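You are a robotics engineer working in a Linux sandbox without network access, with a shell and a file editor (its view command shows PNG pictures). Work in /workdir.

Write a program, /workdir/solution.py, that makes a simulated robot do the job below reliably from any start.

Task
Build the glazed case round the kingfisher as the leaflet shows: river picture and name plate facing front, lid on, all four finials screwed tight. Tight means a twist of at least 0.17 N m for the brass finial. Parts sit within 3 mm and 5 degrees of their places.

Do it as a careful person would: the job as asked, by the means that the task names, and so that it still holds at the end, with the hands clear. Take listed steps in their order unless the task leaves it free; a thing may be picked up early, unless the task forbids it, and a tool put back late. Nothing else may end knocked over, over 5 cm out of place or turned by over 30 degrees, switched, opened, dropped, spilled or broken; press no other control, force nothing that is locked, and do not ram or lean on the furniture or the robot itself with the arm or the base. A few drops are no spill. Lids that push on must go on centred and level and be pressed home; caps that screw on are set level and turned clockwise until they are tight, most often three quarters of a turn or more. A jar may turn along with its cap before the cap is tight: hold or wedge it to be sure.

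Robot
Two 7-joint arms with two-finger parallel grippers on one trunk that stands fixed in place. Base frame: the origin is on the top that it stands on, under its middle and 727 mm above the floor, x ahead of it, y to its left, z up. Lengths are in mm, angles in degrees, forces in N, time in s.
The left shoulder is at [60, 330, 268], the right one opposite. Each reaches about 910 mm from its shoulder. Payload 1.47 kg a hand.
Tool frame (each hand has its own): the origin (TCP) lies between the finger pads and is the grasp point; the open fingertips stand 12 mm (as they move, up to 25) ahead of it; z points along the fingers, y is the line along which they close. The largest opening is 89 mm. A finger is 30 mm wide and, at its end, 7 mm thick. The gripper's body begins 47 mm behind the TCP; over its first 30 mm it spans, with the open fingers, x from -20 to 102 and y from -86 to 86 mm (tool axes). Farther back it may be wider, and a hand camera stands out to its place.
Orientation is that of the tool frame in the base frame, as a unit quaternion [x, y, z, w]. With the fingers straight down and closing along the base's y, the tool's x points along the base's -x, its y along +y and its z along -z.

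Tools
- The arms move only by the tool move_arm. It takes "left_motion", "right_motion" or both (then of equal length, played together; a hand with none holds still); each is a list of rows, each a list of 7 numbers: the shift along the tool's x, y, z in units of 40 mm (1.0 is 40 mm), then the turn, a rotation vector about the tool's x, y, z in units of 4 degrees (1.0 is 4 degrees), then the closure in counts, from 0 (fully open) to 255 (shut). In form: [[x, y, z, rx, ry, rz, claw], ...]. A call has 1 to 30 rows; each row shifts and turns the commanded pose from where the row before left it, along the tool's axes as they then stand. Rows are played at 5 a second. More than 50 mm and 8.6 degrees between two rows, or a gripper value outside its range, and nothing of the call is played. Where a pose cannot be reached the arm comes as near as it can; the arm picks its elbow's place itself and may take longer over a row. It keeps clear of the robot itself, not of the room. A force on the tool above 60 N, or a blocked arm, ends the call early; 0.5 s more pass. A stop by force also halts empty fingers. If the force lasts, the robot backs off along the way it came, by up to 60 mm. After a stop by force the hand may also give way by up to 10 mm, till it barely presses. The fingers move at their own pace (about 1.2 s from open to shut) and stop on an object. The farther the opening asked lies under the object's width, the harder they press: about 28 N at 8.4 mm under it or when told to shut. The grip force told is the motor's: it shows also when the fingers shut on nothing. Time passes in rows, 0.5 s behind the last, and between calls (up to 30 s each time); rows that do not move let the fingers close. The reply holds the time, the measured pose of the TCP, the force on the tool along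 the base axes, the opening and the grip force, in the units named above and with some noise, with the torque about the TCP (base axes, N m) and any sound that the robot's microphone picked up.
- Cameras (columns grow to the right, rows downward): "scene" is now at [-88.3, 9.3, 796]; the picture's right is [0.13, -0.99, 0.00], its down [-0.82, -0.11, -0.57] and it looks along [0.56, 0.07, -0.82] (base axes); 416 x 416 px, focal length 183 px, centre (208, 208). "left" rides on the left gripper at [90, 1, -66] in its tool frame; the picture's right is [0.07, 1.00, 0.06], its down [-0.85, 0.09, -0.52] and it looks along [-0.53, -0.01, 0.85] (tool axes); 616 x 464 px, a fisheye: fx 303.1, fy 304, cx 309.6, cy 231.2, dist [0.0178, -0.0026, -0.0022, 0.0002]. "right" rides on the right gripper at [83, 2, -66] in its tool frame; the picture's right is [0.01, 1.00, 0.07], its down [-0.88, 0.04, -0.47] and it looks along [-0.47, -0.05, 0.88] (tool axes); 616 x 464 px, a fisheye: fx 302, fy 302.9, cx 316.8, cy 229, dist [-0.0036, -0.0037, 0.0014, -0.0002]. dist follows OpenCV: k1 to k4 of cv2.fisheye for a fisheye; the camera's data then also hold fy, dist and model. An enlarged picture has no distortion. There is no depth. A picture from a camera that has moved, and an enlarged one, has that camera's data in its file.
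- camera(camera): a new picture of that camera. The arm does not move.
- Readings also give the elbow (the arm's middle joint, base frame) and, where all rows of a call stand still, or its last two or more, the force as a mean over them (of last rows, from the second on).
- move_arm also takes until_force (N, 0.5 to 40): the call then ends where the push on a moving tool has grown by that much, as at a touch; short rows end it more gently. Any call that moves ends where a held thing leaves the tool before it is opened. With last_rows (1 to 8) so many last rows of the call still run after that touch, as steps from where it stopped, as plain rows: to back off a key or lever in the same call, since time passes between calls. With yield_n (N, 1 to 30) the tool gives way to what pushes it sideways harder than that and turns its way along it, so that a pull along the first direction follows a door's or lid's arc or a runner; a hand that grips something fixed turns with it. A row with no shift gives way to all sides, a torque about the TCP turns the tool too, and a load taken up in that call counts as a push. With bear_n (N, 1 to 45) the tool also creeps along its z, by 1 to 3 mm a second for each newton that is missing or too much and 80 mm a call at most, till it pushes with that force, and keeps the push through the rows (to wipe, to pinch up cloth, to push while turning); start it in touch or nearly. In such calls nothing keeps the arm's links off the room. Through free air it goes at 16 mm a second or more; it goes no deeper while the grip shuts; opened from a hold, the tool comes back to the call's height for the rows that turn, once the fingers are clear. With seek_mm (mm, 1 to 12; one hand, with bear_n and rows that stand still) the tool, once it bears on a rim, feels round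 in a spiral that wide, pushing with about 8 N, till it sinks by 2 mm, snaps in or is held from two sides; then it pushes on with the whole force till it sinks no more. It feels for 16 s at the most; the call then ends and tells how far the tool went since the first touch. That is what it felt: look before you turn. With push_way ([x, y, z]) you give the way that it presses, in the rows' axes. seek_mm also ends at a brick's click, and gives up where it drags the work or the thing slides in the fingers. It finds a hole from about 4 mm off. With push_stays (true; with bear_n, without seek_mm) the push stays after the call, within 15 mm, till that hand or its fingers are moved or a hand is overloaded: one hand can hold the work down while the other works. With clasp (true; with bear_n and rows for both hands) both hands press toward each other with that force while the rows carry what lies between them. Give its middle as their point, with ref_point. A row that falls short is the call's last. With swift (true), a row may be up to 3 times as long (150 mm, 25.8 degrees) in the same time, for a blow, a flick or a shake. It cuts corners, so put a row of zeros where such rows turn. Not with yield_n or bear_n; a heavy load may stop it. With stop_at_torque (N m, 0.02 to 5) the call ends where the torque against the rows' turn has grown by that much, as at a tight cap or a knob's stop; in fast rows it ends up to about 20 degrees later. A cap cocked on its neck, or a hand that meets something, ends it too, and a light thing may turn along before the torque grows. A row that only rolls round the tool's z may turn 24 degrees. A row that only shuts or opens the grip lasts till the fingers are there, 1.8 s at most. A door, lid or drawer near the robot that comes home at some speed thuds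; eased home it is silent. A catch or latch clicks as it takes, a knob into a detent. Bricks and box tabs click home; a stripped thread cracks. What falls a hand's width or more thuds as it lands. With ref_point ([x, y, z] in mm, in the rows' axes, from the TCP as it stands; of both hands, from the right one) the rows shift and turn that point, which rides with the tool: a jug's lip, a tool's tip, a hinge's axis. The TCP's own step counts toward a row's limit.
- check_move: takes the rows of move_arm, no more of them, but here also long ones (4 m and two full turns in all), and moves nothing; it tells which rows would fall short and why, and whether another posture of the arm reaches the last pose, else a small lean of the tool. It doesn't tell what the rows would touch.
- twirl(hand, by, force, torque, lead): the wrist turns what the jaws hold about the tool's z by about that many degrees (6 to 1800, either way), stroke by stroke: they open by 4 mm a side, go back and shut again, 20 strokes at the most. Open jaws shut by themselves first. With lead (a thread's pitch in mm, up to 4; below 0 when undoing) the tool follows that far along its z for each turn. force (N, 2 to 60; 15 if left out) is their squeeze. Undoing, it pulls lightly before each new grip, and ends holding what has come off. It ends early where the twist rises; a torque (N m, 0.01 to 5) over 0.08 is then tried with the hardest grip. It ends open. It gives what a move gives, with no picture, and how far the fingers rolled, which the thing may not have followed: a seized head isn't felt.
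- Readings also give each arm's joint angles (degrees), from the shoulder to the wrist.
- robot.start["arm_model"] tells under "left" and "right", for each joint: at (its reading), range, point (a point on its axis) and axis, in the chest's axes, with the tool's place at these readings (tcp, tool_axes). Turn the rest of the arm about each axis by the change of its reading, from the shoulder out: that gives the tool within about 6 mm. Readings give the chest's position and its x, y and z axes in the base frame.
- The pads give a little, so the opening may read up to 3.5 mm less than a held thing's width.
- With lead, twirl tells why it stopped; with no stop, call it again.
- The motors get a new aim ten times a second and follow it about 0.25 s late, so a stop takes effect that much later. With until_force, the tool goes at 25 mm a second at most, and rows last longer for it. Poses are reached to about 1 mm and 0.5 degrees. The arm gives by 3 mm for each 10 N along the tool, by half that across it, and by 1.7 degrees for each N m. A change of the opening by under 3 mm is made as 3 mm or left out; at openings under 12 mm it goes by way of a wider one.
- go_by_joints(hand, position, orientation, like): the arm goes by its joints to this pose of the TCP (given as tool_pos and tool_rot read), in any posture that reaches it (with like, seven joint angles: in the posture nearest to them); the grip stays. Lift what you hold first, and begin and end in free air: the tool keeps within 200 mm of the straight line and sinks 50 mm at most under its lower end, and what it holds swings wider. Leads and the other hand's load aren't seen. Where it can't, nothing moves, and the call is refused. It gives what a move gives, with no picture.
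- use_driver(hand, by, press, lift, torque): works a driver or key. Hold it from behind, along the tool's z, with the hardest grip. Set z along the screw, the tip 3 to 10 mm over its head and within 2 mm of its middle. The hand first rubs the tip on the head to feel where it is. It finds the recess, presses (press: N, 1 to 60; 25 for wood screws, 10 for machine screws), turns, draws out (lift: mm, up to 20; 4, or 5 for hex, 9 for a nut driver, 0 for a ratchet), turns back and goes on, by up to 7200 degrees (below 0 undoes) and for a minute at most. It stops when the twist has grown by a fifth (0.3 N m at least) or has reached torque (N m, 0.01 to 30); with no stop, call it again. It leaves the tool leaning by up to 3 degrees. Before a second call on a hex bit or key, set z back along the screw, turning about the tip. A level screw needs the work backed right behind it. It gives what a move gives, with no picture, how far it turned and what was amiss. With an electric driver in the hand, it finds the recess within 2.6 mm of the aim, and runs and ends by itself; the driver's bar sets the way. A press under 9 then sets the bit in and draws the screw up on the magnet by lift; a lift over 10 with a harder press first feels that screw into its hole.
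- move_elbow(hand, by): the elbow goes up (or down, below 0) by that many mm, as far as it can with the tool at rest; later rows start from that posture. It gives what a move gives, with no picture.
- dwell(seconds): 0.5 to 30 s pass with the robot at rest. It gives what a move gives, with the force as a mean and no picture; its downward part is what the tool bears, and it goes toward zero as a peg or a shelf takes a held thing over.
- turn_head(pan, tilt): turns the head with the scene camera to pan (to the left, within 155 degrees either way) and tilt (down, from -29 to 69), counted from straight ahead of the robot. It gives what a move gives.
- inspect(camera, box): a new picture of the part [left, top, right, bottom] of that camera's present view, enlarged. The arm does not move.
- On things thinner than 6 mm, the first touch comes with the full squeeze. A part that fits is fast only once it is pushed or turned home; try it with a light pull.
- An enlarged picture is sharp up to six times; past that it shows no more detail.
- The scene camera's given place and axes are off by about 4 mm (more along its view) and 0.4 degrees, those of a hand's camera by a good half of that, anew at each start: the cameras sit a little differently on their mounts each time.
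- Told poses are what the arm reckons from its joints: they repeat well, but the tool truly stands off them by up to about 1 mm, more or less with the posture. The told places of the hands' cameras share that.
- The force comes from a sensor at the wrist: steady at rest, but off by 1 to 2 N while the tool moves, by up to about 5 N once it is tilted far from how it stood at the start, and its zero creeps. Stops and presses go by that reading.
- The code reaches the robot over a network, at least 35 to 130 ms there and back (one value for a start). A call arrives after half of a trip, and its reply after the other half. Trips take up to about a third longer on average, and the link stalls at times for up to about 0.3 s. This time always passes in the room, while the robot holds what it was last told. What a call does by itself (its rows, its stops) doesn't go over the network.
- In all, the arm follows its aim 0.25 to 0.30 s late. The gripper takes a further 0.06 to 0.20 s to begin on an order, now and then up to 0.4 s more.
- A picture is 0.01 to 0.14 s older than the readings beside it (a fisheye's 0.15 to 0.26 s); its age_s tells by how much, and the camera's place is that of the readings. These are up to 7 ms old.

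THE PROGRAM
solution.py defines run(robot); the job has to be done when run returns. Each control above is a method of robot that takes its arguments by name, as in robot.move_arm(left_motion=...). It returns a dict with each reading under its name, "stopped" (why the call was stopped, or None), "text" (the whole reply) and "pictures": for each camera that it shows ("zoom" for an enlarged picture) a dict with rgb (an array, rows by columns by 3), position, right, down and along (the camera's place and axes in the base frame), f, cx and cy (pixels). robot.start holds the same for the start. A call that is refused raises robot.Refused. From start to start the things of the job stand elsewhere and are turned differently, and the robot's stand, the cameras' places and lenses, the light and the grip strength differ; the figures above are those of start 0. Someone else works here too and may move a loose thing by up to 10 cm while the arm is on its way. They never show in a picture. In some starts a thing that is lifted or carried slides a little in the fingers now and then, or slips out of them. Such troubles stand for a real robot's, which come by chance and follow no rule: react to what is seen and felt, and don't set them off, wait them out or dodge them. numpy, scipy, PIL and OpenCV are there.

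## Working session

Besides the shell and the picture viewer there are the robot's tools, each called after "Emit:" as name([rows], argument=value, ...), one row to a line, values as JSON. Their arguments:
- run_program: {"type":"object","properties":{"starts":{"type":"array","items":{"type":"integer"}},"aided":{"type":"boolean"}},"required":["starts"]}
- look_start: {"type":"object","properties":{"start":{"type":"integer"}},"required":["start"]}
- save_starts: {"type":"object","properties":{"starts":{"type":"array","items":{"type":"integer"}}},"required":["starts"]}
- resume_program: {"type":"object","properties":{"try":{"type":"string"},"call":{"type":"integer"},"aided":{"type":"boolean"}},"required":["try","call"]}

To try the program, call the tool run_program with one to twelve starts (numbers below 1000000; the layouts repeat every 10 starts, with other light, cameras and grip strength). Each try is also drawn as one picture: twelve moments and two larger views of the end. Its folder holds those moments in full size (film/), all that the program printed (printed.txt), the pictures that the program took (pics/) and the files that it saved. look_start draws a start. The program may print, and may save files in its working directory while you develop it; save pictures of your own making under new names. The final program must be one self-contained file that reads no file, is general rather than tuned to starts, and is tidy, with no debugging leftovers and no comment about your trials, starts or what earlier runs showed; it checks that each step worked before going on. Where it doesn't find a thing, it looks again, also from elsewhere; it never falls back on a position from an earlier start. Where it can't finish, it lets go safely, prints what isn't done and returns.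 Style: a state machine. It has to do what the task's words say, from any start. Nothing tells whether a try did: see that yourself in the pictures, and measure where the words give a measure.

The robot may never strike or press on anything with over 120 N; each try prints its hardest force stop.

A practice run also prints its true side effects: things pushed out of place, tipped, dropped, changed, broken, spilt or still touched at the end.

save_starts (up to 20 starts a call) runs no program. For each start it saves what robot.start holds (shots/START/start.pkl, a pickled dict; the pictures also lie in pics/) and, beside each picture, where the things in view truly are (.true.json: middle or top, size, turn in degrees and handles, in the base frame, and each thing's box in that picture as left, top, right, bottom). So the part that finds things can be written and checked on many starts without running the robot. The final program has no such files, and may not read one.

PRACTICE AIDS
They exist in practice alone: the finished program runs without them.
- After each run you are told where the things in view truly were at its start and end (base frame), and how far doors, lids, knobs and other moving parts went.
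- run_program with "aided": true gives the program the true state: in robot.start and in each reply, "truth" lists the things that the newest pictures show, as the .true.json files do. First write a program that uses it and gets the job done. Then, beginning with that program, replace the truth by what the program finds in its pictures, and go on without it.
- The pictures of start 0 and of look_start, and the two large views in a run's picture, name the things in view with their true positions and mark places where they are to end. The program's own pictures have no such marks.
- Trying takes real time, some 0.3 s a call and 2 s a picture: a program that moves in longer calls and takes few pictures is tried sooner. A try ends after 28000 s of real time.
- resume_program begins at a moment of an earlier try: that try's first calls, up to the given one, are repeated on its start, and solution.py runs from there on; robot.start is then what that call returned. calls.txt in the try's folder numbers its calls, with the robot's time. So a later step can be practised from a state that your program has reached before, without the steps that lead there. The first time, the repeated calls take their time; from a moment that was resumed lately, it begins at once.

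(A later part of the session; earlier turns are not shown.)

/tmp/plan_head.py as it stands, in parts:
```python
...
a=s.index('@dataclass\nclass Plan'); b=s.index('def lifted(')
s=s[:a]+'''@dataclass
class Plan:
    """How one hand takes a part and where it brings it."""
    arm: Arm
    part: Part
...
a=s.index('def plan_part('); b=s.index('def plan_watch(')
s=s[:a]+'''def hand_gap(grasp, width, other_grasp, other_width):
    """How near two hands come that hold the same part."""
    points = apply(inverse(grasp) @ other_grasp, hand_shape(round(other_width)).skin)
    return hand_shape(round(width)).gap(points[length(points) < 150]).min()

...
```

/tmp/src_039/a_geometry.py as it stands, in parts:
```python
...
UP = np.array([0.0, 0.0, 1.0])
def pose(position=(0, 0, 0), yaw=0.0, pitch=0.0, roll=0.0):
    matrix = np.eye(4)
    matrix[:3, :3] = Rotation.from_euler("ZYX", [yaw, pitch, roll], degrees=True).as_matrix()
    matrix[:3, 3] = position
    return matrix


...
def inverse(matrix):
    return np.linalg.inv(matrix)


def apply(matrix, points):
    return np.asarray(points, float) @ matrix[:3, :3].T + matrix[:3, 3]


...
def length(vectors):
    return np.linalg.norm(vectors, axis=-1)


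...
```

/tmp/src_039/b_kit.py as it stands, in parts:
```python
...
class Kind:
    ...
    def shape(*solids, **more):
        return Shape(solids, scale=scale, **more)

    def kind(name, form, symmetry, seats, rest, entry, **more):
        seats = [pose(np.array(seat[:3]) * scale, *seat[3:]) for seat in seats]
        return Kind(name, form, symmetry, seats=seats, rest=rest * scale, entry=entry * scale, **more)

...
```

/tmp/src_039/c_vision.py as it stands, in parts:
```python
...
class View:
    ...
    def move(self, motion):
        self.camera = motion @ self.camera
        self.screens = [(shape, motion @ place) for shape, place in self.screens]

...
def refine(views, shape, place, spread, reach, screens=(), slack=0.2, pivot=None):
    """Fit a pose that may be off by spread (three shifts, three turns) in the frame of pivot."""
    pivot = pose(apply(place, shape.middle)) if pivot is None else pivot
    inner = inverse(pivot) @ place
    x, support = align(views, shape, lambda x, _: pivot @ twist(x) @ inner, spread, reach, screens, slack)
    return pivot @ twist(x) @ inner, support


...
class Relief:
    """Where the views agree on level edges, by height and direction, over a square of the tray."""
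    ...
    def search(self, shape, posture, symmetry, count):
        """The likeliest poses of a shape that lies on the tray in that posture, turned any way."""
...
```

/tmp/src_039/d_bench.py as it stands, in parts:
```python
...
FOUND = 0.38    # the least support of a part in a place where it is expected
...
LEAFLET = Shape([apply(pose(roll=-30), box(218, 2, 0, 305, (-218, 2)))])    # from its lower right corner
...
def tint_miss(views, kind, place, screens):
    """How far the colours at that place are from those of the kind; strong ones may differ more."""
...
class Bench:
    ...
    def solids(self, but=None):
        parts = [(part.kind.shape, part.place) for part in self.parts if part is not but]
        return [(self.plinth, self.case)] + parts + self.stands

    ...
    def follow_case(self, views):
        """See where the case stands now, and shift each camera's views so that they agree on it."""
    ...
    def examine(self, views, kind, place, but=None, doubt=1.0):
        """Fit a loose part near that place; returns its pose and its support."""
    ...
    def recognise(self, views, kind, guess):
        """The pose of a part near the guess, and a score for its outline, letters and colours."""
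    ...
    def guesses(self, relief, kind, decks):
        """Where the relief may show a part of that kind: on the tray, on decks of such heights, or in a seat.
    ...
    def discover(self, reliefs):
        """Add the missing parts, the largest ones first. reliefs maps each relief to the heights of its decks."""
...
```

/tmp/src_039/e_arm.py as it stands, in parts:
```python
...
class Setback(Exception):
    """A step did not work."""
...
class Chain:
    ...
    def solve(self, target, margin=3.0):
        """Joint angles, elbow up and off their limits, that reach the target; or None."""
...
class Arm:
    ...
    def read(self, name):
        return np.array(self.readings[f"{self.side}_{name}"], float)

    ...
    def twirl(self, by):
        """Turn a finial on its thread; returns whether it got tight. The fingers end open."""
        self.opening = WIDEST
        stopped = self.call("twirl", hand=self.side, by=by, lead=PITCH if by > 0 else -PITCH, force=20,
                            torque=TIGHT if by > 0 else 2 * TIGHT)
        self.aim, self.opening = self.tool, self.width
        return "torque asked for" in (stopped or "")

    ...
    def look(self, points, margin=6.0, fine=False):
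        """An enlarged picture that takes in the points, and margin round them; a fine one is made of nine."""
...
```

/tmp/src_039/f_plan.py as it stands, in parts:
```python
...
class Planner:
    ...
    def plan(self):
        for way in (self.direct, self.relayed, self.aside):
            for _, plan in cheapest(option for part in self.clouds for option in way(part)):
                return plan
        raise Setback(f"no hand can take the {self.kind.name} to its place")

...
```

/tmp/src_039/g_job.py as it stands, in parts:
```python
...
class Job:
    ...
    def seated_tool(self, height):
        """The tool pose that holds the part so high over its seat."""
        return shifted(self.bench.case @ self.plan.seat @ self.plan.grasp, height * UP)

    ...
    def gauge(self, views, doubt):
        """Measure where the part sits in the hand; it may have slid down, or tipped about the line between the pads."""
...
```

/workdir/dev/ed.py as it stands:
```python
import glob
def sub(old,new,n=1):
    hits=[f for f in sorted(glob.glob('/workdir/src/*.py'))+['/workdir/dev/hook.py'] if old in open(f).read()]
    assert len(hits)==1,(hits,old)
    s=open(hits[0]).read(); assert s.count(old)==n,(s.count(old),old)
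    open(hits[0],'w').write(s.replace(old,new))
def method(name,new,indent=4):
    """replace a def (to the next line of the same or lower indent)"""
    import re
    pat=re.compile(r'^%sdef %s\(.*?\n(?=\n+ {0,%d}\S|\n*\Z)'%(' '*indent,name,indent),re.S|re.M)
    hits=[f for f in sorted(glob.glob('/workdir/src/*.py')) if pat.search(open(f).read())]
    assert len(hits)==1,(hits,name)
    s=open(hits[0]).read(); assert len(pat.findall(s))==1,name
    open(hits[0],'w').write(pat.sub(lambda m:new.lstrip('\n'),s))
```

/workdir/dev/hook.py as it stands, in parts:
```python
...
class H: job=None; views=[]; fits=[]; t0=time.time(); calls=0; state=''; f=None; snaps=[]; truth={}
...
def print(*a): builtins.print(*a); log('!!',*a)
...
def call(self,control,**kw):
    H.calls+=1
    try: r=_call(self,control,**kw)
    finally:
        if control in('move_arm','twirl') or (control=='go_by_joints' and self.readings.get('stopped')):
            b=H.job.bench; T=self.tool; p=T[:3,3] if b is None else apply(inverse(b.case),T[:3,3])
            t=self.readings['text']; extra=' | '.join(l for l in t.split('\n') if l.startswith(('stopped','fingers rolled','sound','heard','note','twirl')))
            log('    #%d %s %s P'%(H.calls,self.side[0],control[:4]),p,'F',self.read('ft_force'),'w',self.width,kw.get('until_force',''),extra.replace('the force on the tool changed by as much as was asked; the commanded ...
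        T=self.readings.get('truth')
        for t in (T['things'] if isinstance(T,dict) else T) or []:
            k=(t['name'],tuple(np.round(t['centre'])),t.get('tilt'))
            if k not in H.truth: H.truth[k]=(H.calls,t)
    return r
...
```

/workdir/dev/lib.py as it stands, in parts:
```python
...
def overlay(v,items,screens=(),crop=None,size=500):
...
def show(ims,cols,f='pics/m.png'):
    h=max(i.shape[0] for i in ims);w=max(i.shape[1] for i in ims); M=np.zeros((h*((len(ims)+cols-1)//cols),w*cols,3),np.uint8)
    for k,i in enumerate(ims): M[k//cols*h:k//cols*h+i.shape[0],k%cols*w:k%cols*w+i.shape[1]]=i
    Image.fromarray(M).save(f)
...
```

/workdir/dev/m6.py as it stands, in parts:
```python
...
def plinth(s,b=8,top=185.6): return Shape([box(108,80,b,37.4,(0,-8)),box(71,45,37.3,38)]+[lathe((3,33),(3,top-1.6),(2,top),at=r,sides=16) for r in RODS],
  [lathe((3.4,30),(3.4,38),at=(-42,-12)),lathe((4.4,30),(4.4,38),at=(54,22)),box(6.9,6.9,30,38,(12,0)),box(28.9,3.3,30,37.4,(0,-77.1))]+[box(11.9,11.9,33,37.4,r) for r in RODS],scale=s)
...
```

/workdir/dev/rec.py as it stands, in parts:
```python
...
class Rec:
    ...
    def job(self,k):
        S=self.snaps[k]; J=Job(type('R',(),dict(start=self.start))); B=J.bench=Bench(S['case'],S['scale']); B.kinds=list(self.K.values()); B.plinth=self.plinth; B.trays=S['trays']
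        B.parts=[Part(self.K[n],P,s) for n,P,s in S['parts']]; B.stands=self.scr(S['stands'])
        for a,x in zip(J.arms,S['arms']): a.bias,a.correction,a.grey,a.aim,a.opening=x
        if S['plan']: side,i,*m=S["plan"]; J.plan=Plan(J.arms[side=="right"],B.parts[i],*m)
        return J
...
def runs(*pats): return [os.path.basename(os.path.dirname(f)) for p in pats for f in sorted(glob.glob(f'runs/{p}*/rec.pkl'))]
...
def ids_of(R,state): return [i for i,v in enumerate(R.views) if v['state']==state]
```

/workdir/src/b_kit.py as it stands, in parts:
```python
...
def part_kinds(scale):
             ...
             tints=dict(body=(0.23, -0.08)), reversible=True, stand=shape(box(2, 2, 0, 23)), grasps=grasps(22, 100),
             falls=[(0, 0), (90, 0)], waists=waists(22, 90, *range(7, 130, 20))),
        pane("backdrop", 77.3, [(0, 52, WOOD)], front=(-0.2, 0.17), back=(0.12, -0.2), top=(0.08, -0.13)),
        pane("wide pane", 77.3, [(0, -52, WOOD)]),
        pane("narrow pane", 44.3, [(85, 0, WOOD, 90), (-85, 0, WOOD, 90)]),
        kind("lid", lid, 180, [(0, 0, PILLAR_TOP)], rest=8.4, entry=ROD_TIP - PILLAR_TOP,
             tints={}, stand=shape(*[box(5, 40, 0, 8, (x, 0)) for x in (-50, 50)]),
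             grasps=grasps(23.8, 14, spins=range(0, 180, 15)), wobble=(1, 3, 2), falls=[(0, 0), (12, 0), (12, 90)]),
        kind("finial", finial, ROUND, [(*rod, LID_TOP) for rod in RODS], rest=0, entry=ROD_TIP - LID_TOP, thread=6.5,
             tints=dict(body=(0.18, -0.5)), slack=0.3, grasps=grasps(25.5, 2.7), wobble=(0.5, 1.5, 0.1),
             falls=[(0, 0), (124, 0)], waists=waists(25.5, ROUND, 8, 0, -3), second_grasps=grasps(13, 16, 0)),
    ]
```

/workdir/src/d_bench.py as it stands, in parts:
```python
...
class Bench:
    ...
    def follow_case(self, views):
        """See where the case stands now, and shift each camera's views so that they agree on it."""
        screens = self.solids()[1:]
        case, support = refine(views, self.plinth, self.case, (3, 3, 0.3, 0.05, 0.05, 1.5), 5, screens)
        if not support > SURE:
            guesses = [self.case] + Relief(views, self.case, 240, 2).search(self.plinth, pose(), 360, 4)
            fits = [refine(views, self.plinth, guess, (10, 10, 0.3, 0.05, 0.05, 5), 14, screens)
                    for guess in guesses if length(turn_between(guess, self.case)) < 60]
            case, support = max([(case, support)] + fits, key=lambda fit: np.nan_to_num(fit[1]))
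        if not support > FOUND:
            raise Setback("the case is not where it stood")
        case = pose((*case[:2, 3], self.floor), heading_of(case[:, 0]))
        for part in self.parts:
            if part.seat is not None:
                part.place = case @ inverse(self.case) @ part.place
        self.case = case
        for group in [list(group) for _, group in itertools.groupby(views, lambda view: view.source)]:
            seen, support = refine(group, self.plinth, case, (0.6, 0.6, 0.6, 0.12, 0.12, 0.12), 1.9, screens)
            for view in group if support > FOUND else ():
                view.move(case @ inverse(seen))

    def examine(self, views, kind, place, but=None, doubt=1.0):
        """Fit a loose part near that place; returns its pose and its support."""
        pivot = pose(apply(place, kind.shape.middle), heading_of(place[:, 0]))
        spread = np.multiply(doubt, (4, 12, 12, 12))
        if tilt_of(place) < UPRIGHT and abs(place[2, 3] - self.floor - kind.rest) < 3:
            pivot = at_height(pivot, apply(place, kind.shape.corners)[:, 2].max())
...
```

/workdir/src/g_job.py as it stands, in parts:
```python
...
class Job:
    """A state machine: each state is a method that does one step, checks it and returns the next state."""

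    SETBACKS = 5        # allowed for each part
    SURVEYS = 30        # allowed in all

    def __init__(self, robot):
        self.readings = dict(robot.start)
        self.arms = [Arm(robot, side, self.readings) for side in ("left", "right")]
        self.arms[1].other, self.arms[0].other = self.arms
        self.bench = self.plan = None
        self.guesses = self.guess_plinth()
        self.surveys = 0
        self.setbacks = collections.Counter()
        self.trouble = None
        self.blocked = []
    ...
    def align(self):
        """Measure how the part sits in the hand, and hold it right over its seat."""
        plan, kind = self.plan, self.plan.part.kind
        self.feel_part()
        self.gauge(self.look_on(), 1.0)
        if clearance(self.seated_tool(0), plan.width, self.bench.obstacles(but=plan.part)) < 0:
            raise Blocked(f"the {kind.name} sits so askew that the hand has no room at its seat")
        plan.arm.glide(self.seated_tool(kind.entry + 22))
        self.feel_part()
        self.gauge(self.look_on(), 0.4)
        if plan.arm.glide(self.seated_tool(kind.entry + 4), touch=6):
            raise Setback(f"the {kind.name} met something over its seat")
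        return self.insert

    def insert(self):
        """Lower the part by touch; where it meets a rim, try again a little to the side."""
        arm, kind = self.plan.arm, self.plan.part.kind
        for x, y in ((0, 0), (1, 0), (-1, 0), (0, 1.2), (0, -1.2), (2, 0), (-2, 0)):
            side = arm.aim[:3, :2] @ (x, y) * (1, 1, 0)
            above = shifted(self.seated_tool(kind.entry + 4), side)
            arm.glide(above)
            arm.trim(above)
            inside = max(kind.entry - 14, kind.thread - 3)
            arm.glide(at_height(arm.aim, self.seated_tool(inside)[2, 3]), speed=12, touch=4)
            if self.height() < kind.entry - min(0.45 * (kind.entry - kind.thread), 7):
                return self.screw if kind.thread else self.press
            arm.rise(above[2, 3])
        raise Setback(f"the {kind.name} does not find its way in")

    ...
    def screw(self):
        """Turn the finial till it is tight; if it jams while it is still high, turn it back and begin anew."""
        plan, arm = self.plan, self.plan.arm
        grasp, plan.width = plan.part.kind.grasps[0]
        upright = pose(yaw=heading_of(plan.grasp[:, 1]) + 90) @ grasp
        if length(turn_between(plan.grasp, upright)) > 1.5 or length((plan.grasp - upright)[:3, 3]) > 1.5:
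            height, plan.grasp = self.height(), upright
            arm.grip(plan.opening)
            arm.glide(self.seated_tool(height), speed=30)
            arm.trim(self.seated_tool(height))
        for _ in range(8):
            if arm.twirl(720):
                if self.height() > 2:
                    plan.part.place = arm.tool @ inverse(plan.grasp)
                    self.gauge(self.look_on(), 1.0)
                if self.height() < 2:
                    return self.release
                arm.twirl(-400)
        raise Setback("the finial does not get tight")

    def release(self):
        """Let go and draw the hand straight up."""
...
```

View /workdir/pics/m.png

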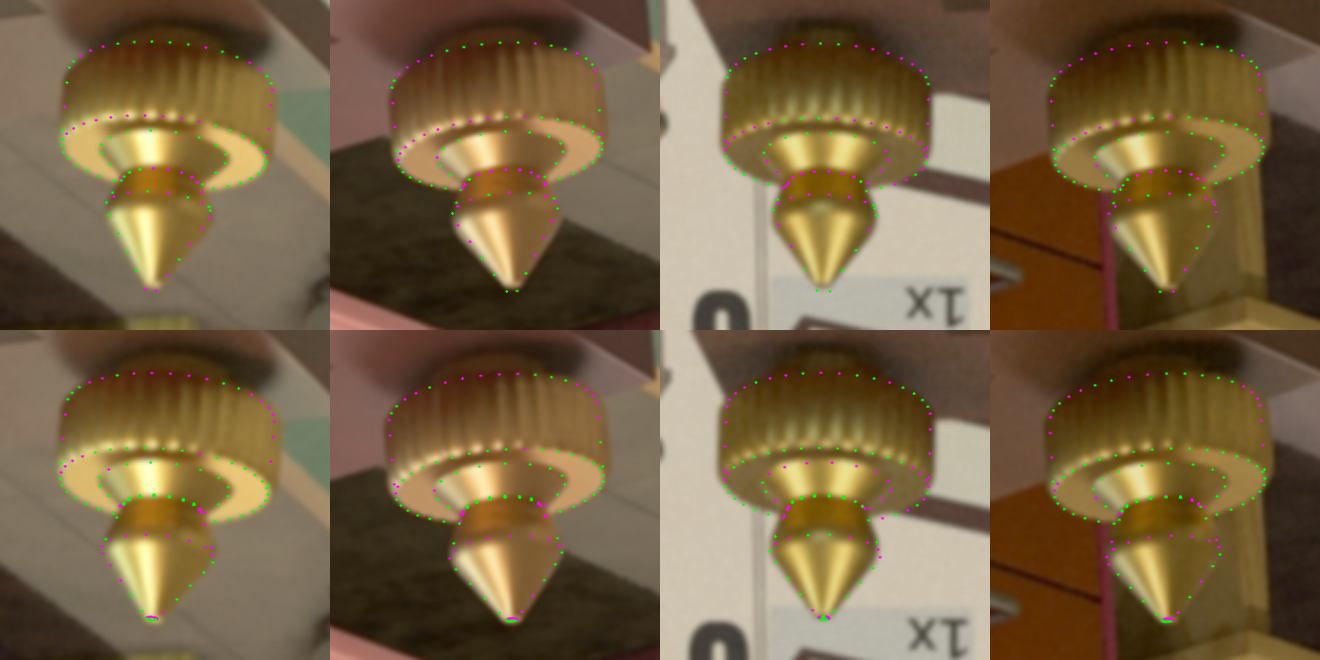

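```bash
cd /workdir && python - <<'E'
exec(open('dev/ed.py').read())
sub('''        self.case = case
        for group in [list(group) for _, group in itertools.groupby(views, lambda view: view.source)]:
            seen, support = refine(group, self.plinth, case, (0.6, 0.6, 0.6, 0.12, 0.12, 0.12), 1.9, screens)
            for view in group if support > FOUND else ():
                view.move(case @ inverse(seen))
''','''        self.case = case
        self.reconcile(views)

    def reconcile(self, views):
        """Shift each camera's views so that they agree on the case."""
        screens = self.solids()[1:]
        for group in [list(group) for _, group in itertools.groupby(views, lambda view: view.source)]:
            seen, support = refine(group, self.plinth, self.case, (0.6, 0.6, 0.6, 0.12, 0.12, 0.12), 1.9, screens)
            for view in group if support > FOUND else ():
                view.move(self.case @ inverse(seen))
''')
sub('''"""See where the case stands now, and shift each camera's views so that they agree on it."""''','''"""See where the case stands now; what is built in has moved with it."""''')
method('look_on','''
    def look_on(self, again=False):
        """Views of the part and the case from both hands, made to agree on the case. A first look finds that anew."""
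        bench, arm, part = self.bench, self.plan.arm, self.plan.part
        corners = apply(part.place, part.kind.shape.corners)
        scene = np.r_[corners, apply(bench.case, bench.plinth.corners)]
        views = [arm.look(scene), arm.other.look(scene), arm.other.look(corners, 20)]
        if again:
            bench.reconcile(views)
        else:
            bench.follow_case(views)
        return views
''')
sub('''self.gauge(self.look_on(), 0.4)''','''self.gauge(self.look_on(again=True), 0.4)''')
sub('''        for x, y in ((0, 0), (1, 0), (-1, 0), (0, 1.2), (0, -1.2), (2, 0), (-2, 0)):
            side = arm.aim[:3, :2] @ (x, y) * (1, 1, 0)''','''        for probe in self.PROBES:
            side = arm.aim[:3, :2] @ probe * (1, 1, 0)''')
sub('''    SURVEYS = 30        # allowed in all
''','''    SURVEYS = 30        # allowed in all
    PROBES = [(0, 0), (-1.1, 0), (1.1, 0), (0, -1.2), (0, 1.2), (-2.3, 0), (2.3, 0),       # along the tool's x and y
              (-1.3, -2), (1.3, 2), (-1.3, 2), (1.3, -2), (-3.8, 0), (3.8, 0)]
''')
sub('thread=6.5','thread=5.3')
sub('''                arm.twirl(-400)
''','''                arm.twirl(-400)
            elif arm.width < plan.width - 4:
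                raise Setback("the finial has come off its rod")
''')
E
head -c 600 runs/039_start133/calls.txt; grep -n -m3 "press" runs/039_start133/calls.txt | cut -c1-400; sed -n 462,482p runs/039_start133/log.txt | cut -c1-260;  sed -n 574,612p runs/039_start133/log.txt | cut -c1-200
```

```text
1 1.4 s move_arm
2 4.7 s go_by_joints
3 5.5 s move_arm
4 9.1 s go_by_joints
5 10.3 s turn_head
6 10.3 s inspect
7 13.3 s go_by_joints
8 14.5 s dwell
9 14.5 s inspect
10 16.6 s go_by_joints
11 17.7 s dwell
12 17.8 s inspect
13 19.0 s go_by_joints
14 20.1 s dwell
15 20.2 s inspect
16 23.1 s go_by_joints
17 24.3 s dwell
18 24.3 s inspect
19 25.9 s go_by_joints
20 27.0 s dwell
21 27.1 s inspect
22 29.6 s go_by_joints
23 30.7 s dwell
24 30.8 s inspect
25 32.4 s go_by_joints
26 33.5 s dwell
27 33.6 s inspect
28 37.6 s go_by_joints
29 45.8 s go_by_joints
30 47.0 s dwell
31 47.0 s inspect
32 49.2 s go  fit147 plinth v[130, 131] q 0.85 [0.3 0.2 0.4] [ 0. -0.  0.]
  fit148 wide pane v[129, 130, 131] q 0.94 [ 0.  -0.1  0. ] [-0.1 -0.   0.2]
  fit149 wide pane v[129, 130, 131] q 0.94 [ 0.  -0.8  0.1] [-0.8 -0.   0.2]
CHOOSE  #548 t 639 real 966
  plan left narrow pane lean 0 room 20.0 20.0 [81.3 -0.  35.8] 
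APPROACH narrow pane #548 t 639 real 967
    #550 l move P [  0.7 177.9 337.8] F [-2.4  1.3 -1.6] w 14.8  
!! approach: go_by_joints was refused: it found no way there; nothing moved
RECOVER narrow pane #555 t 647 real 973
WAKE  #555 t 647 real 973
    #556 l move P [-256.7   92.1  320.4] F [-1.2  1.1  0. ] w 14.8  
SURVEY  #557 t 651 real 976
   [('lid', 259, 124, 8, 0), ('nar', -350, 9, 5, 4), ('fin', 322, 7, 0, 0), ('fin', 285, -13, 0, 0), ('fin', 233, 2, 0, 1), ('fin', 158, 32, 0, 0), ('nar', -349, 86, 5, 4)]
CHOOSE  #704 t 724 real 1114
  plan right narrow pane lean 12 room 20.0 18.5 [81.3  0.  35.8] 
APPROACH narrow pane #704 t 724 real 1114
  fit150 narrow pane v[144] q 0.95 [-1.3  0.5  0. ] [0.1 0.1 0.4]
    #708 r move P [-351.8   97.   167. ] F [-0.6  0.9 -0.4] w 14.8  
  fit151 narrow pane v[145] q 0.90 [ 0.9 -0.6  0.1] [-0.2 -0.  -0.3]
    #711 r move P [-351.    96.6  167.4] F [-0.2  1.5 -0.1] w 14.8  
PICK narrow pane #711 t 739 real 1126
    #791 l move P [258.4 125.7  45.1] F [-0.4  0.8  0.6] w 34.9 6 
    #792 l move P [258.5 125.7  45.4] F [-0.3  0.6  0.8] w 34.9  
    #793 l move P [257.8 124.6  45.5] F [-0.4  0.7  0.8] w 34.9  
    #794 l move P [257.8 124.8  45.4] F [-0.4  0.9  0.9] w 34.9  
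    #795 l move P [259.5 125.   45.4] F [-0.6  0.7  1. ] w 34.9  
    #796 l move P [259.3 125.2  45.2] F [-0.7  0.8  1.1] w 22.0  
LIFT lid #796 t 847 real 1308
    #797 l move P [259.1 125.3  71.3] F [-0.3  0.9 -0.8] w 22.0  
    #798 l move P [259.2 125.1  87.8] F [-0.4  0.8 -0.6] w 22.0  
    #799 l move P [ 91.2 158.7  88.5] F [-0.6  0.9  0.7] w 0.0  stopped in row 6 (left hand): the held thing left the tool; the commanded pose is now the measured one
!! lift: the part slipped out of the fingers
RECOVER lid #799 t 852 real 1316
    #800 l move P [ 91.4 158.6 108.8] F [-0.7  0.7  0.8] w 0.0  
WAKE  #800 t 853 real 1319
    #801 l move P [ 91.1 159.4 321.1] F [-0.5  0.7  1.1] w 0.0  
SURVEY  #802 t 857 real 1323
   [('fin', 322, 7, 0, 0), ('fin', 285, -13, 0, 0), ('fin', 233, 2, 0, 1), ('fin', 158, 32, 0, 0), ('lid', 156, 145, 6, 3)]
CHOOSE  #949 t 933 real 1508
  plan left lid lean 0 room 20.0 20.0 [  0.   0. 161.] 
APPROACH lid #949 t 933 real 1511
    #950 l move P [213.9 358.8 378.8] F [-0.2  0.2  1. ] w 34.9  
  fit182 lid v[180] q 0.97 [-0.3 -0.3 -0.2] [-0. -0.  0.]
    #954 l move P [153.1 145.3  77.2] F [-0.1  0.3  1.3] w 34.9  
  fit183 lid v[181] q 0.95 [ 0.5  0.1 -0.1] [-0.1  0.1 -0. ]
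    #957 l move P [153.2 145.4  77.2] F [-0.2  0.3  1.1] w 34.9  
PICK lid #957 t 973 real 1541
    #958 l move P [153.8 145.7  43.3] F [0.2 0.5 1.3] w 34.9 6 
    #959 l move P [153.6 146.1  42.9] F [-0.3  0.4  1.1] w 22.8  
LIFT lid #959 t 976 real 1545
    #960 l move P [152.3 145.9  68.6] F [-0.1  0.1 -0.3] w 22.8  
    #961 l move P [152.4 146.2  94. ] F [-0.4  0.4 -0.5] w 22.8  
    #962 l move P [ 82.6 146.4  94.1] F [-0.1  0.  -0.7] w 22.8  
CARRY lid #962 t 980 real 1551
    #963 l move P [ 82.8 146.3 290.2] F [ 0.1  0.1 -0.7] w 22.8  
ALIGN lid #965 t 986 real 1557
  fit184 plinth v[182, 183, 184] q 0.56 [ 0.1 -1.9  0.9] [-0.  -0.1 -0.2]
  fit185 plinth v[182] q 0.86 [-0.5  1.9  0.1] [0.1 0.  0.2]
  fit186 plinth v[183, 184] q 0.68 [-0.2 -0.1  1. ] [-0.  -0.2  0. ]
  fit187 lid v[182, 183, 184] q 0.74 [ 2.3  0.6 -0.2] [ 0.3 -0.1  0.2]
```

```bash
cd /workdir && python - <<'E'
exec(open('dev/rec.py').read())
R=Rec('039_start138'); J=R.job(0); B=J.bench; V=[R.view(i) for i in ids_of(R,'survey')[:4]]; rel=Relief(V,B.trays[0],220); K=R.K['reed tuft']
for g in B.guesses(rel,K,()):
    P,s=B.recognise(V,K,g); print(apply(inverse(B.case),g[:3,3]).round(),apply(inverse(B.case),P[:3,3]).round(),round(s,2),B.examine(V,K,g)[1])
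g=B.case@pose((258,-64,K.rest)); P,s=B.recognise(V,K,g); print('true',s,B.examine(V,K,g)[1],tint_miss(V,K,P,B.solids()))
print([apply(inverse(B.case),x[:3,3])[:2].round().tolist() for x in rel.search(K.shape,pose(UP*K.rest),10,20)])
show([overlay(v,[(K.shape,P)],B.solids(),True,300) for v in V],4)
E
```

```text
[254. 119.  13.] [253. 120.  13.] 0.0 nan
[244. 118.  13.] [245. 119.  13.] 0.0 nan
[258. -63.  13.] [258. -63.  14.] 0.78 0.8144287372165995
[268. -59.  13.] [266. -59.  13.] 0.0 0.3138400283261571
[327. -67.  13.] [327. -68.  12.] -0.02 0.4500920700741258
true 0.7785961216168592 0.8145378561179422 0.08093641582834978
[[254.0, 119.0], [244.0, 118.0], [48.0, 22.0], [258.0, -63.0], [268.0, -59.0], [327.0, -67.0], [317.0, -68.0], [93.0, -51.0], [203.0, -68.0], [160.0, -4.0], [79.0, 54.0], [70.0, -41.0], [93.0, 47.0], [70.0, 54.0], [315.0, -1.0], [74.0, -51.0], [70.0, 44.0], [185.0, -72.0], [94.0, 62.0], [79.0, 46.0]]
```

View /workdir/pics/m.png

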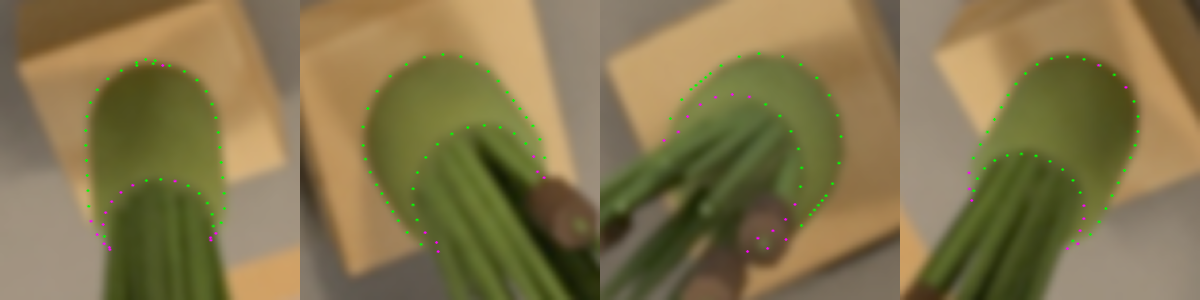

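```bash
cd /workdir && python - <<'E'
exec(open('dev/rec.py').read())
R=Rec('039_start138'); J=R.job(0); B=J.bench; I=ids_of(R,'survey'); K=R.K['reed tuft']
rels={Relief([R.view(i) for i in I[:4]],B.trays[0],220):(),Relief([R.view(i) for i in I[4:8]],B.trays[2],220):()}
B.parts=[]; B.stands=B.stands[:2]
rec=B.recognise
def r(V,k,g):
    P,s=rec(V,k,g)
    if k is K: print(apply(inverse(B.case),g[:3,3]).round(),apply(inverse(B.case),P[:3,3]).round(),round(s,2))
    return P,s
B.recognise=r; B.discover(rels); print(B.complete)
E
sed -n '549,558p' runs/039_start133/calls.txt; ls runs/039_start133; ls runs/039_start133/pics | wc -l; grep -l "hardest" -r runs/039_start133 --include=*.json --include=*.txt | head
```

```text
[254. 119.  13.] [253. 120.  13.] 0.0
[244. 118.  13.] [245. 119.  13.] 0.0
[258. -63.  13.] [258. -63.  14.] 0.78
[268. -59.  13.] [266. -59.  13.] 0.0
[327. -67.  13.] [327. -68.  12.] -0.02
[-303.  -62.   13.] [-303.  -66.   12.] 0.0
[-162.  -42.   13.] [-166.  -39.   12.] 0.0
[-353.  -67.   13.] [-353.  -73.   12.] 0.0
[-179.  -37.   13.] [-178.  -39.   13.] 0.0
[-197.  -19.   13.] [-195.  -24.   12.] 0.0
True
549 641.3 s go_by_joints
550 642.7 s move_arm
551 645.4 s go_by_joints
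552 647.2 s go_by_joints
553 648.0 s move_arm
554 650.7 s go_by_joints
555 655.0 s go_by_joints
556 656.1 s dwell
557 656.1 s inspect
558 656.2 s inspect
calls.txt
film
film.png
log.txt
pics
printed.txt
rec.pkl
solution.py
1568
```

```bash
cd /workdir && python - <<'E'
exec(open('dev/ed.py').read())
sub('''        T=self.readings.get('truth')
''','''        pr=self.readings.get('hardest press of base, trunk or arm so far')
        if pr!=getattr(H,'press',None): H.press=pr; print('PRESS',pr,'call',H.calls,self.side,control,H.state,self.read('joint angles'),self.other.read('joint angles'))
        T=self.readings.get('truth')
''')
E
cat > solution.py <<'E'
def run(robot):
    print({k: v for k, v in robot.start.items() if 'press' in k or 'joint' in k})
E
```

```text
(no output)
```

Emit:
resume_program(try="039_start133", call=554)

```text
start 133: the program ran to its end; ended at 651 s after 0 calls; force stops 0; side effects: none; picture: runs/040_start133/film.png
truly, at the start (base frame, mm): case plinth middle [456.0, 20.0, 88.0], turned 39.0 degrees; grooved pillar middle [342.0, -144.0, 64.0], turned -153.0 degrees; grooved pillar middle [287.0, -189.0, 64.0], turned -102.0 degrees; grooved pillar middle [322.0, -98.0, 64.0], turned -154.0 degrees; grooved pillar middle [275.0, -111.0, 64.0], turned 77.0 degrees; painted backdrop middle [239.0, -32.0, 66.0], turned 39.0 degrees; narrow pane middle [124.0, -126.0, 66.0], turned 39.0 degrees; narrow pane middle [173.0, -186.0, 66.0], turned 39.0 degrees; wide pane middle [164.0, -1.0, 66.0], turned 39.0 degrees; kingfisher middle [630.0, 87.0, 63.0], turned 39.0 degrees; reed tuft middle [701.0, 144.0, 52.0], turned -152.0 degrees; river pebble middle [752.0, 187.0, 18.0], turned 150.0 degrees;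 kingfisher name plate middle [230.0, -248.0, 18.0], turned -141.0 degrees; case lid middle [572.0, 286.0, 22.0], turned 39.0 degrees; brass finial middle [553.0, 151.0, 12.0], turned 114.0 degrees; brass finial middle [630.0, 176.0, 12.0], turned -147.0 degrees
truly, at the end (base frame, mm): case plinth middle [456.0, 20.0, 88.0], turned 39.0 degrees; grooved pillar middle [419.0, -63.0, 95.0], turned -141.0 degrees; grooved pillar middle [356.0, 13.0, 95.0], turned -51.0 degrees; grooved pillar middle [545.0, 40.0, 95.0], turned 129.0 degrees; grooved pillar middle [483.0, 117.0, 95.0], turned 129.0 degrees; painted backdrop middle [420.0, 65.0, 97.0], turned 40.0 degrees; narrow pane middle [124.0, -126.0, 65.0], turned 39.0 degrees; narrow pane middle [172.0, -185.0, 65.0], turned 39.0 degrees; wide pane middle [482.0, -12.0, 97.0], turned 39.0 degrees; kingfisher middle [449.0, 24.0, 82.0], turned 38.0 degrees; reed tuft middle [477.0, 76.0, 75.0], turned -58.0 degrees; river pebble middle [427.0, -8.0, 41.0], turned 74.0 degrees; kingfisher name plate middle [498.0, -30.0, 41.0], turned 39.0 degrees; case lid middle [572.0, 286.0, 22.0], turned 39.0 degrees; brass finial middle [553.0, 151.0, 12.0], turned 114.0 degrees; brass finial middle [630.0, 176.0, 12.0], turned -147.0 degrees
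{'left_joint angles': [10.2, -26.4, -20.8, 115.5, -9.1, 89.5, 9.8], 'right_joint angles': [-18.5, -24.0, 0.3, 115.6, 0.0, 88.6, 0.3]}
```

Emit:
resume_program(try="039_start133", call=1376)

```text
start 133: the program ran to its end; ended at 2128 s after 0 calls; force stops 0; side effects: halcyon plinth is still touched; picture: runs/041_start133/film.png
truly, at the start (base frame, mm): case plinth middle [456.0, 20.0, 88.0], turned 39.0 degrees; grooved pillar middle [342.0, -144.0, 64.0], turned -153.0 degrees; grooved pillar middle [287.0, -189.0, 64.0], turned -102.0 degrees; grooved pillar middle [322.0, -98.0, 64.0], turned -154.0 degrees; grooved pillar middle [275.0, -111.0, 64.0], turned 77.0 degrees; painted backdrop middle [239.0, -32.0, 66.0], turned 39.0 degrees; narrow pane middle [124.0, -126.0, 66.0], turned 39.0 degrees; narrow pane middle [173.0, -186.0, 66.0], turned 39.0 degrees; wide pane middle [164.0, -1.0, 66.0], turned 39.0 degrees; kingfisher middle [630.0, 87.0, 63.0], turned 39.0 degrees; reed tuft middle [701.0, 144.0, 52.0], turned -152.0 degrees; river pebble middle [752.0, 187.0, 18.0], turned 150.0 degrees; kingfisher name plate middle [230.0, -248.0, 18.0], turned -141.0 degrees; case lid middle [572.0, 286.0, 22.0], turned 39.0 degrees; brass finial middle [553.0, 151.0, 12.0], turned 114.0 degrees; brass finial middle [630.0, 176.0, 12.0], turned -147.0 degrees
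truly, at the end (base frame, mm): case plinth middle [381.0, 21.0, 157.0], turned 55.0 degrees; grooved pillar middle [373.0, -64.0, 191.0], turned -125.0 degrees; grooved pillar middle [310.0, 6.0, 224.0], turned -48.0 degrees; grooved pillar middle [453.0, 49.0, 105.0], turned 132.0 degrees; grooved pillar middle [389.0, 119.0, 138.0], turned 132.0 degrees; painted backdrop middle [351.0, 63.0, 182.0], turned 55.0 degrees; narrow pane middle [423.0, 85.0, 122.0], turned -48.0 degrees; narrow pane middle [343.0, -28.0, 209.0], turned -48.0 degrees; wide pane middle [414.0, -7.0, 149.0], turned 55.0 degrees; kingfisher middle [379.0, 24.0, 153.0], turned 58.0 degrees; reed tuft middle [399.0, 63.0, 111.0], turned -86.0 degrees; river pebble middle [337.0, -18.0, 140.0], turned 88.0 degrees; kingfisher name plate middle [396.0, -34.0, 97.0], turned 55.0 degrees; case lid middle [539.0, 384.0, 16.0], turned 30.0 degrees; brass finial middle [552.0, 164.0, 12.0], turned 123.0 degrees; brass finial middle [341.0, 22.0, 135.0], turned -158.0 degrees
{'left_joint angles': [27.9, -8.8, 16.7, 112.1, 3.4, 78.0, -112.2], 'right_joint angles': [-21.4, -11.8, 1.1, 120.6, 45.7, 101.1, 56.3], "left joints allow a turn about the tool's z of": [60.0, -290.0]}
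```

```bash
cd /workdir && n=$(grep -n "CARRY finial #1560" runs/039_start133/log.txt | cut -d: -f1); sed -n "$n,\$p" runs/039_start133/log.txt | grep -v "fit" | cut -c1-200; grep -n "stopped" runs/039_start133/log.txt | grep -v "touch\|torque asked\|hold nothing" | cut -c1-250; grep "plan " runs/039_start133/log.txt | cut -c1-100 | tail -12
```

```text
CARRY finial #1560 t 2033 real 3587
ALIGN finial #1562 t 2038 real 3593
    #1568 r move P [-82.4  49.7 238.3] F [-1.4  1.4  0.2] w 13.2  
    #1573 r move P [-82.6  49.9 220.3] F [-1.2  1.5 -0.2] w 13.2 6 
INSERT finial #1573 t 2045 real 3605
    #1574 r move P [-82.6  50.  220.6] F [-1.3  1.2 -0.3] w 13.2  
    #1575 r move P [-82.8  49.8 212.9] F [-1.8  1.3  0.4] w 13.2 4 stopped in row 5 (right hand): touch
  height 5.9
SCREW finial #1575 t 2048 real 3609
    #1576 r move P [-82.7  49.7 212.9] F [-1.5  1.4 -0.1] w 36.0  
    #1577 r move P [-81.   49.9 200.6] F [-1.2  1.1  0.4] w 36.0  
    #1578 r twir P [-82.8  50.1 198.4] F [-0.9  1.3 -0.2] w 35.6  fingers rolled: 720.0
    #1579 r twir P [-82.6  49.9 196. ] F [-0.8  1.  -0.2] w 35.6  fingers rolled: 720.0
    #1580 r twir P [-82.6  49.9 194.9] F [-0.8  0.6  0. ] w 36.4  fingers rolled: 638.0 | stopped: the twist at the wrist rose to the torque asked for
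RELEASE finial #1580 t 2202 real 3997
    #1581 r move P [-82.6  49.9 194.9] F [-0.7  0.8 -0.2] w 36.4  
    #1582 r move P [-83.2  50.  214.7] F [-0.6  1.  -0.2] w 36.4  
    #1583 r move P [-83.1  50.  290. ] F [-1.4  0.8 -0.6] w 36.4  
VERIFY finial #1583 t 2205 real 4000
CHOOSE  #1587 t 2207 real 4004
FINISH finial #1587 t 2207 real 4004
!! The case is built and all four finials are tight.
!! sim 2212 real 4009 press 54 N
583:    #799 l move P [ 91.2 158.7  88.5] F [-0.6  0.9  0.7] w 0.0  stopped in row 6 (left hand): the held thing left the tool; the commanded pose is now the measured one
748:    #1236 l twir P [ 82.6 -48.1 200.5] F [ 0.6 -0.1  1.5] w 23.7  stopped: the arm was blocked (upper arm on something outside); the commanded pose is now the measured one | fingers rolled: 190.0
  plan right wide pane lean 0 room 20.0 17.8 [  0.  -49.7  35.8] 
  plan left narrow pane lean 0 room 20.0 20.0 [81.3 -0.  35.8] 
  plan right narrow pane lean 12 room 20.0 18.5 [81.3  0.  35.8] 
  plan right narrow pane lean 12 room 20.0 18.2 [-81.3  -0.   35.8] 
  plan left lid lean 0 room 20.0 20.0 [  0.   0. 161.] 
  plan left lid lean 0 room 20.0 20.0 [  0.   0. 161.] 
  plan left finial lean 0 room 20.0 15.1 [ 81.3  49.7 167.9] 
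  plan left finial lean 0 room 15.3 15.1 [ 81.3  49.7 167.9] 
  plan left finial lean 0 room 20.0 15.1 [ 81.3 -49.7 167.9] 
  plan left finial lean 12 room 13.6 15.1 [-81.3 -49.7 167.9] 
  plan left finial lean 0 room 10.8 15.2 [-81.3  49.7 167.9] 
  plan left finial lean 121 room 20.0 20.0 [-81.3  49.7 167.9] RELAY
```

```bash
cd /workdir && sed -n 741,756p runs/039_start133/log.txt | cut -c1-230; grep -c "arm was blocked" runs/0[23]*/log.txt | grep -v ":0"; grep -h "press [0-9]" runs/0[23]*/log.txt; cat runs/039_start133/pics/$(ls runs/039_start133/pics | grep json | head -1) | head -c 400; python - <<'E'
exec(open('dev/rec.py').read())
for n in runs('039'):
    R=Rec(n); J=R.job(0); B=J.bench; a=J.arms[0]; L=[P for s,P in B.stands if s is LEAFLET][0]
    top=apply(L,LEAFLET.skin); d=length(top-a.chain.shoulder); p=top[d.argmin()]-a.chain.shoulder
    out=[]
    for k,S in enumerate(R.snaps):
        if S['state']=='screw':
            J=R.job(k); out.append(J.plan.arm.side[0]+str(J.plan.arm.chain.solve(J.seated_tool(3))[[0,1,2,6]].round().astype(int).tolist()))
    print(n[-3:],'leaflet',d.min().round(),p.round(),*out)
E
```

```text
    #1232 l move P [ 81.7 -50.  208.3] F [0.2 0.6 0.7] w 24.8 6 
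INSERT finial #1232 t 1403 real 2383
    #1233 l move P [ 81.7 -49.9 208.3] F [0.3 0.5 0.6] w 24.8  
    #1234 l move P [ 81.7 -49.8 200.9] F [0.8 0.2 1.6] w 24.8 4 stopped in row 5 (left hand): touch
  height 6.2
SCREW finial #1234 t 1406 real 2388
    #1235 l twir P [ 82.  -49.7 200.1] F [0.2 0.6 1.3] w 37.7  fingers rolled: 720.0
    #1236 l twir P [ 82.6 -48.1 200.5] F [ 0.6 -0.1  1.5] w 23.7  stopped: the arm was blocked (upper arm on something outside); the commanded pose is now the measured one | fingers rolled: 190.0
    #1237 l twir P [ 82.1 -48.7 199. ] F [-0.3  0.5  1.1] w 36.0  fingers rolled: 720.0
    #1238 l twir P [ 81.8 -48.6 198.5] F [-0.2  0.5  1.3] w 36.8  fingers rolled: 458.0 | stopped: the twist at the wrist rose to the torque asked for
  fit224 plinth v[224, 225, 226] q 0.79 [-0.  -0.2 -0. ] [ 0.1 -0.   0.5]
  fit225 plinth v[224] q 0.98 [ 0.7 -0.  -0.1] [ 0.  -0.   0.1]
  fit226 plinth v[225, 226] q 0.77 [-0.  -0.2 -0.1] [ 0.2 -0.1 -0. ]
  fit227 finial v[224, 225, 226] q 0.60 [ 0.1 -0.4  3.6] [-0.3  0.1 -0. ]
RELEASE finial #1242 t 1575 real 2767
    #1243 l move P [ 81.4 -49.3 198.5] F [-0.3  0.4  1.1] w 36.8  
runs/029_start112/log.txt:7
runs/039_start133/log.txt:1
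!! sim 2212 real 4009 press 54 N
{"position": [281.4, 582.0, 381.3], "right": [0.0488, 0.9966, 0.0675], "down": [0.8286, -0.0782, 0.5544], "along": [0.5577, 0.0288, -0.8296], "f": 276.7, "cx": 302.6, "cy": 226.9, "fy": 277.6, "dist": [0.0182, 0.0036, -0.0025, 0.0008], "model": "fisheye", "age_s": 0.25}131 leaflet 119.0 [114. -35.  -9.] l[30, 4, 0, -3] l[33, 13, 0, 0] l[50, 17, 0, -3] l[50, 8, 0, -3]
132 leaflet 103.0 [ 73. -72. -11.] l[26, 5, 0, -1] l[28, 31, 0, 1] l[42, 21, 0, -6] l[43, 23, 0, 6]
133 leaflet 117.0 [116.  -1. -12.] l[27, 2, 0, -4] l[31, 19, 0, 0] l[48, 25, 0, -2] l[47, -3, 0, -4] r[49, -1, 0, -1]
135 leaflet 80.0 [ 69. -40.  -7.] l[25, -5, 0, 1] l[29, 12, 0, 5] l[46, 10, 0, 2] l[47, -9, 0, 3]
136 leaflet 120.0 [117.  24.  -8.] l[31, 4, 0, 0] l[34, 22, 0, 4] l[50, 17, 0, 0] l[51, 9, 0, 0]
137 leaflet 78.0 [74. 21. -7.] l[27, 0, 0, 1] l[30, 15, 0, 4] l[47, 13, 0, 0] l[51, 14, 0, -14]
138 leaflet 97.0 [ 88. -40. -10.] l[28, 3, 0, -4] l[31, 20, 0, -2] l[47, 20, 0, 4] l[47, 12, 0, 4]
139 leaflet 115.0 [112. -22. -13.] l[15, -1, 0, 1] l[15, 17, 0, 1] l[30, 22, 0, -3] l[34, 15, 0, 0]
```

```bash
cd /workdir && grep "^SCREW" runs/039_start132/log.txt; cat > solution.py <<'E'
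def run(robot):
    def say(tag, r):
        print(tag, r['time'], r['left_joint angles'], r['left_elbow'], r['left_tool_pos'], r['left_width'], r['stopped'])
    say('start', dict(robot.start, stopped=None))
    for k in range(5):
        say('twirl', robot.twirl(hand='left', by=240, lead=1.0, force=20, torque=0.21))
    say('elbow', robot.move_elbow(hand='left', by=100))
    say('twirl', robot.twirl(hand='left', by=240, lead=1.0, force=20, torque=0.21))
    r = robot.move_elbow(hand='left', by=100); say('elbow', r); print(r['text'][:200])
    r = robot.move_elbow(hand='left', by=100); say('elbow', r); print(r['text'][:200])
E
```

```text
SCREW finial #716 t 924 real 1415
SCREW finial #759 t 1142 real 1913
SCREW finial #809 t 1360 real 2348
SCREW finial #854 t 1566 real 2778
```

Emit:
resume_program(try="039_start132", call=759)

```text
start 132: the program ran to its end; ended at 1271 s after 9 calls; force stops 0; side effects: the hand isn't clear of halcyon front; picture: runs/042_start132/film.png
truly, at the start (base frame, mm): case plinth middle [535.0, -4.0, 88.0], turned 54.0 degrees; grooved pillar middle [451.0, -179.0, 64.0], turned -118.0 degrees; grooved pillar middle [418.0, -217.0, 64.0], turned 58.0 degrees; grooved pillar middle [422.0, -136.0, 64.0], turned 148.0 degrees; grooved pillar middle [386.0, -184.0, 64.0], turned 119.0 degrees; painted backdrop middle [343.0, -106.0, 66.0], turned 54.0 degrees; narrow pane middle [257.0, -222.0, 66.0], turned 54.0 degrees; narrow pane middle [317.0, -266.0, 66.0], turned 54.0 degrees; wide pane middle [264.0, -94.0, 66.0], turned 54.0 degrees; kingfisher middle [684.0, 100.0, 63.0], turned 54.0 degrees; reed tuft middle [736.0, 171.0, 53.0], turned 17.0 degrees; river pebble middle [775.0, 224.0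, 20.0], turned 2.0 degrees; kingfisher name plate middle [385.0, -311.0, 19.0], turned -126.0 degrees; case lid middle [581.0, 275.0, 24.0], turned 54.0 degrees; brass finial middle [628.0, 126.0, 14.0], turned -109.0 degrees; brass finial middle [659.0, 172.0, 14.0], turned -97.0 degrees
truly, at the end (base frame, mm): case plinth middle [531.0, 0.0, 88.0], turned 53.0 degrees; grooved pillar middle [612.0, 38.0, 95.0], turned -128.0 degrees; grooved pillar middle [439.0, -30.0, 95.0], turned 53.0 degrees; grooved pillar middle [535.0, 97.0, 95.0], turned 145.0 degrees; grooved pillar middle [516.0, -88.0, 95.0], turned -127.0 degrees; painted backdrop middle [487.0, 33.0, 97.0], turned 53.0 degrees; narrow pane middle [573.0, 68.0, 97.0], turned -37.0 degrees; narrow pane middle [478.0, -59.0, 97.0], turned -37.0 degrees; wide pane middle [563.0, -24.0, 97.0], turned 53.0 degrees; kingfisher middle [524.0, 1.0, 82.0], turned 54.0 degrees; reed tuft middle [539.0, 56.0, 75.0], turned 127.0 degrees; river pebble middle [511.0, -34.0, 42.0], turned -79.0 degrees; kingfisher name plate middle [582.0, -39.0, 42.0], turned 53.0 degrees; case lid middle [525.0, 3.0, 173.0], turned 53.0 degrees; brass finial middle [626.0, 128.0, 14.0], turned -110.0 degrees; brass finial middle [612.0, 38.0, 180.0], turned -172.0 degrees
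start 1142.5 [26.4, 31.1, 1.9, 79.3, -0.8, 68.7, 1.0] [235.1, 241.0, 492.1] [611.5, 37.8, 199.0] 23.1 None
twirl 1160.5 [17.7, 31.7, 13.8, 79.6, -7.4, 68.7, -55.3] [244.1, 257.8, 491.0] [611.5, 37.9, 198.6] 35.4 None
twirl 1178.4 [9.5, 33.0, 25.2, 79.9, -14.2, 69.0, -111.3] [253.0, 274.9, 487.9] [611.2, 37.8, 197.5] 35.4 None
twirl 1205.0 [22.9, 30.8, 6.7, 80.4, -3.6, 67.5, 2.4] [237.0, 248.0, 493.1] [611.7, 37.7, 197.4] 35.4 None
twirl 1223.2 [15.2, 31.1, 17.2, 81.4, -9.8, 67.0, -54.4] [243.1, 264.1, 493.1] [611.1, 38.1, 197.0] 35.4 None
twirl 1241.4 [7.7, 33.0, 27.6, 81.0, -16.0, 67.9, -110.5] [254.1, 279.0, 487.9] [611.7, 37.8, 196.1] 35.4 None
elbow 1242.6 [20.5, 30.5, 10.0, 81.4, -5.6, 66.5, -116.5] [238.1, 254.0, 493.9] [611.7, 38.1, 196.9] 35.4 None
twirl 1268.8 [29.8, 30.1, -2.2, 81.9, 0.6, 66.0, -0.2] [228.2, 236.1, 495.1] [611.1, 38.0, 195.6] 35.4 None
elbow 1269.7 [29.8, 30.0, -2.2, 81.9, 0.6, 66.0, -0.2] [228.2, 236.1, 495.1] [611.1, 38.0, 195.7] 35.4 None
time: 1269.7
left_tool_pos: [611.1, 38.0, 195.7]
left_tool_rot: [0.97, -0.241, 0.019, -0.001]
left_ft_force: [0.0, 0.7, 0.2]
left_moment: [-0.11, 0.01, -0.01]
left_width: 35.4
left_finger_force: 0.0
l
elbow 1270.7 [29.8, 30.0, -2.2, 81.9, 0.6, 66.0, -0.2] [228.2, 236.1, 495.1] [611.0, 38.0, 195.7] 35.4 None
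time: 1270.7
left_tool_pos: [611.0, 38.0, 195.7]
left_tool_rot: [0.97, -0.241, 0.019, -0.001]
left_ft_force: [-0.2, 0.6, 0.3]
left_moment: [-0.08, -0.01, -0.01]
left_width: 35.4
left_finger_force: 0.0
```

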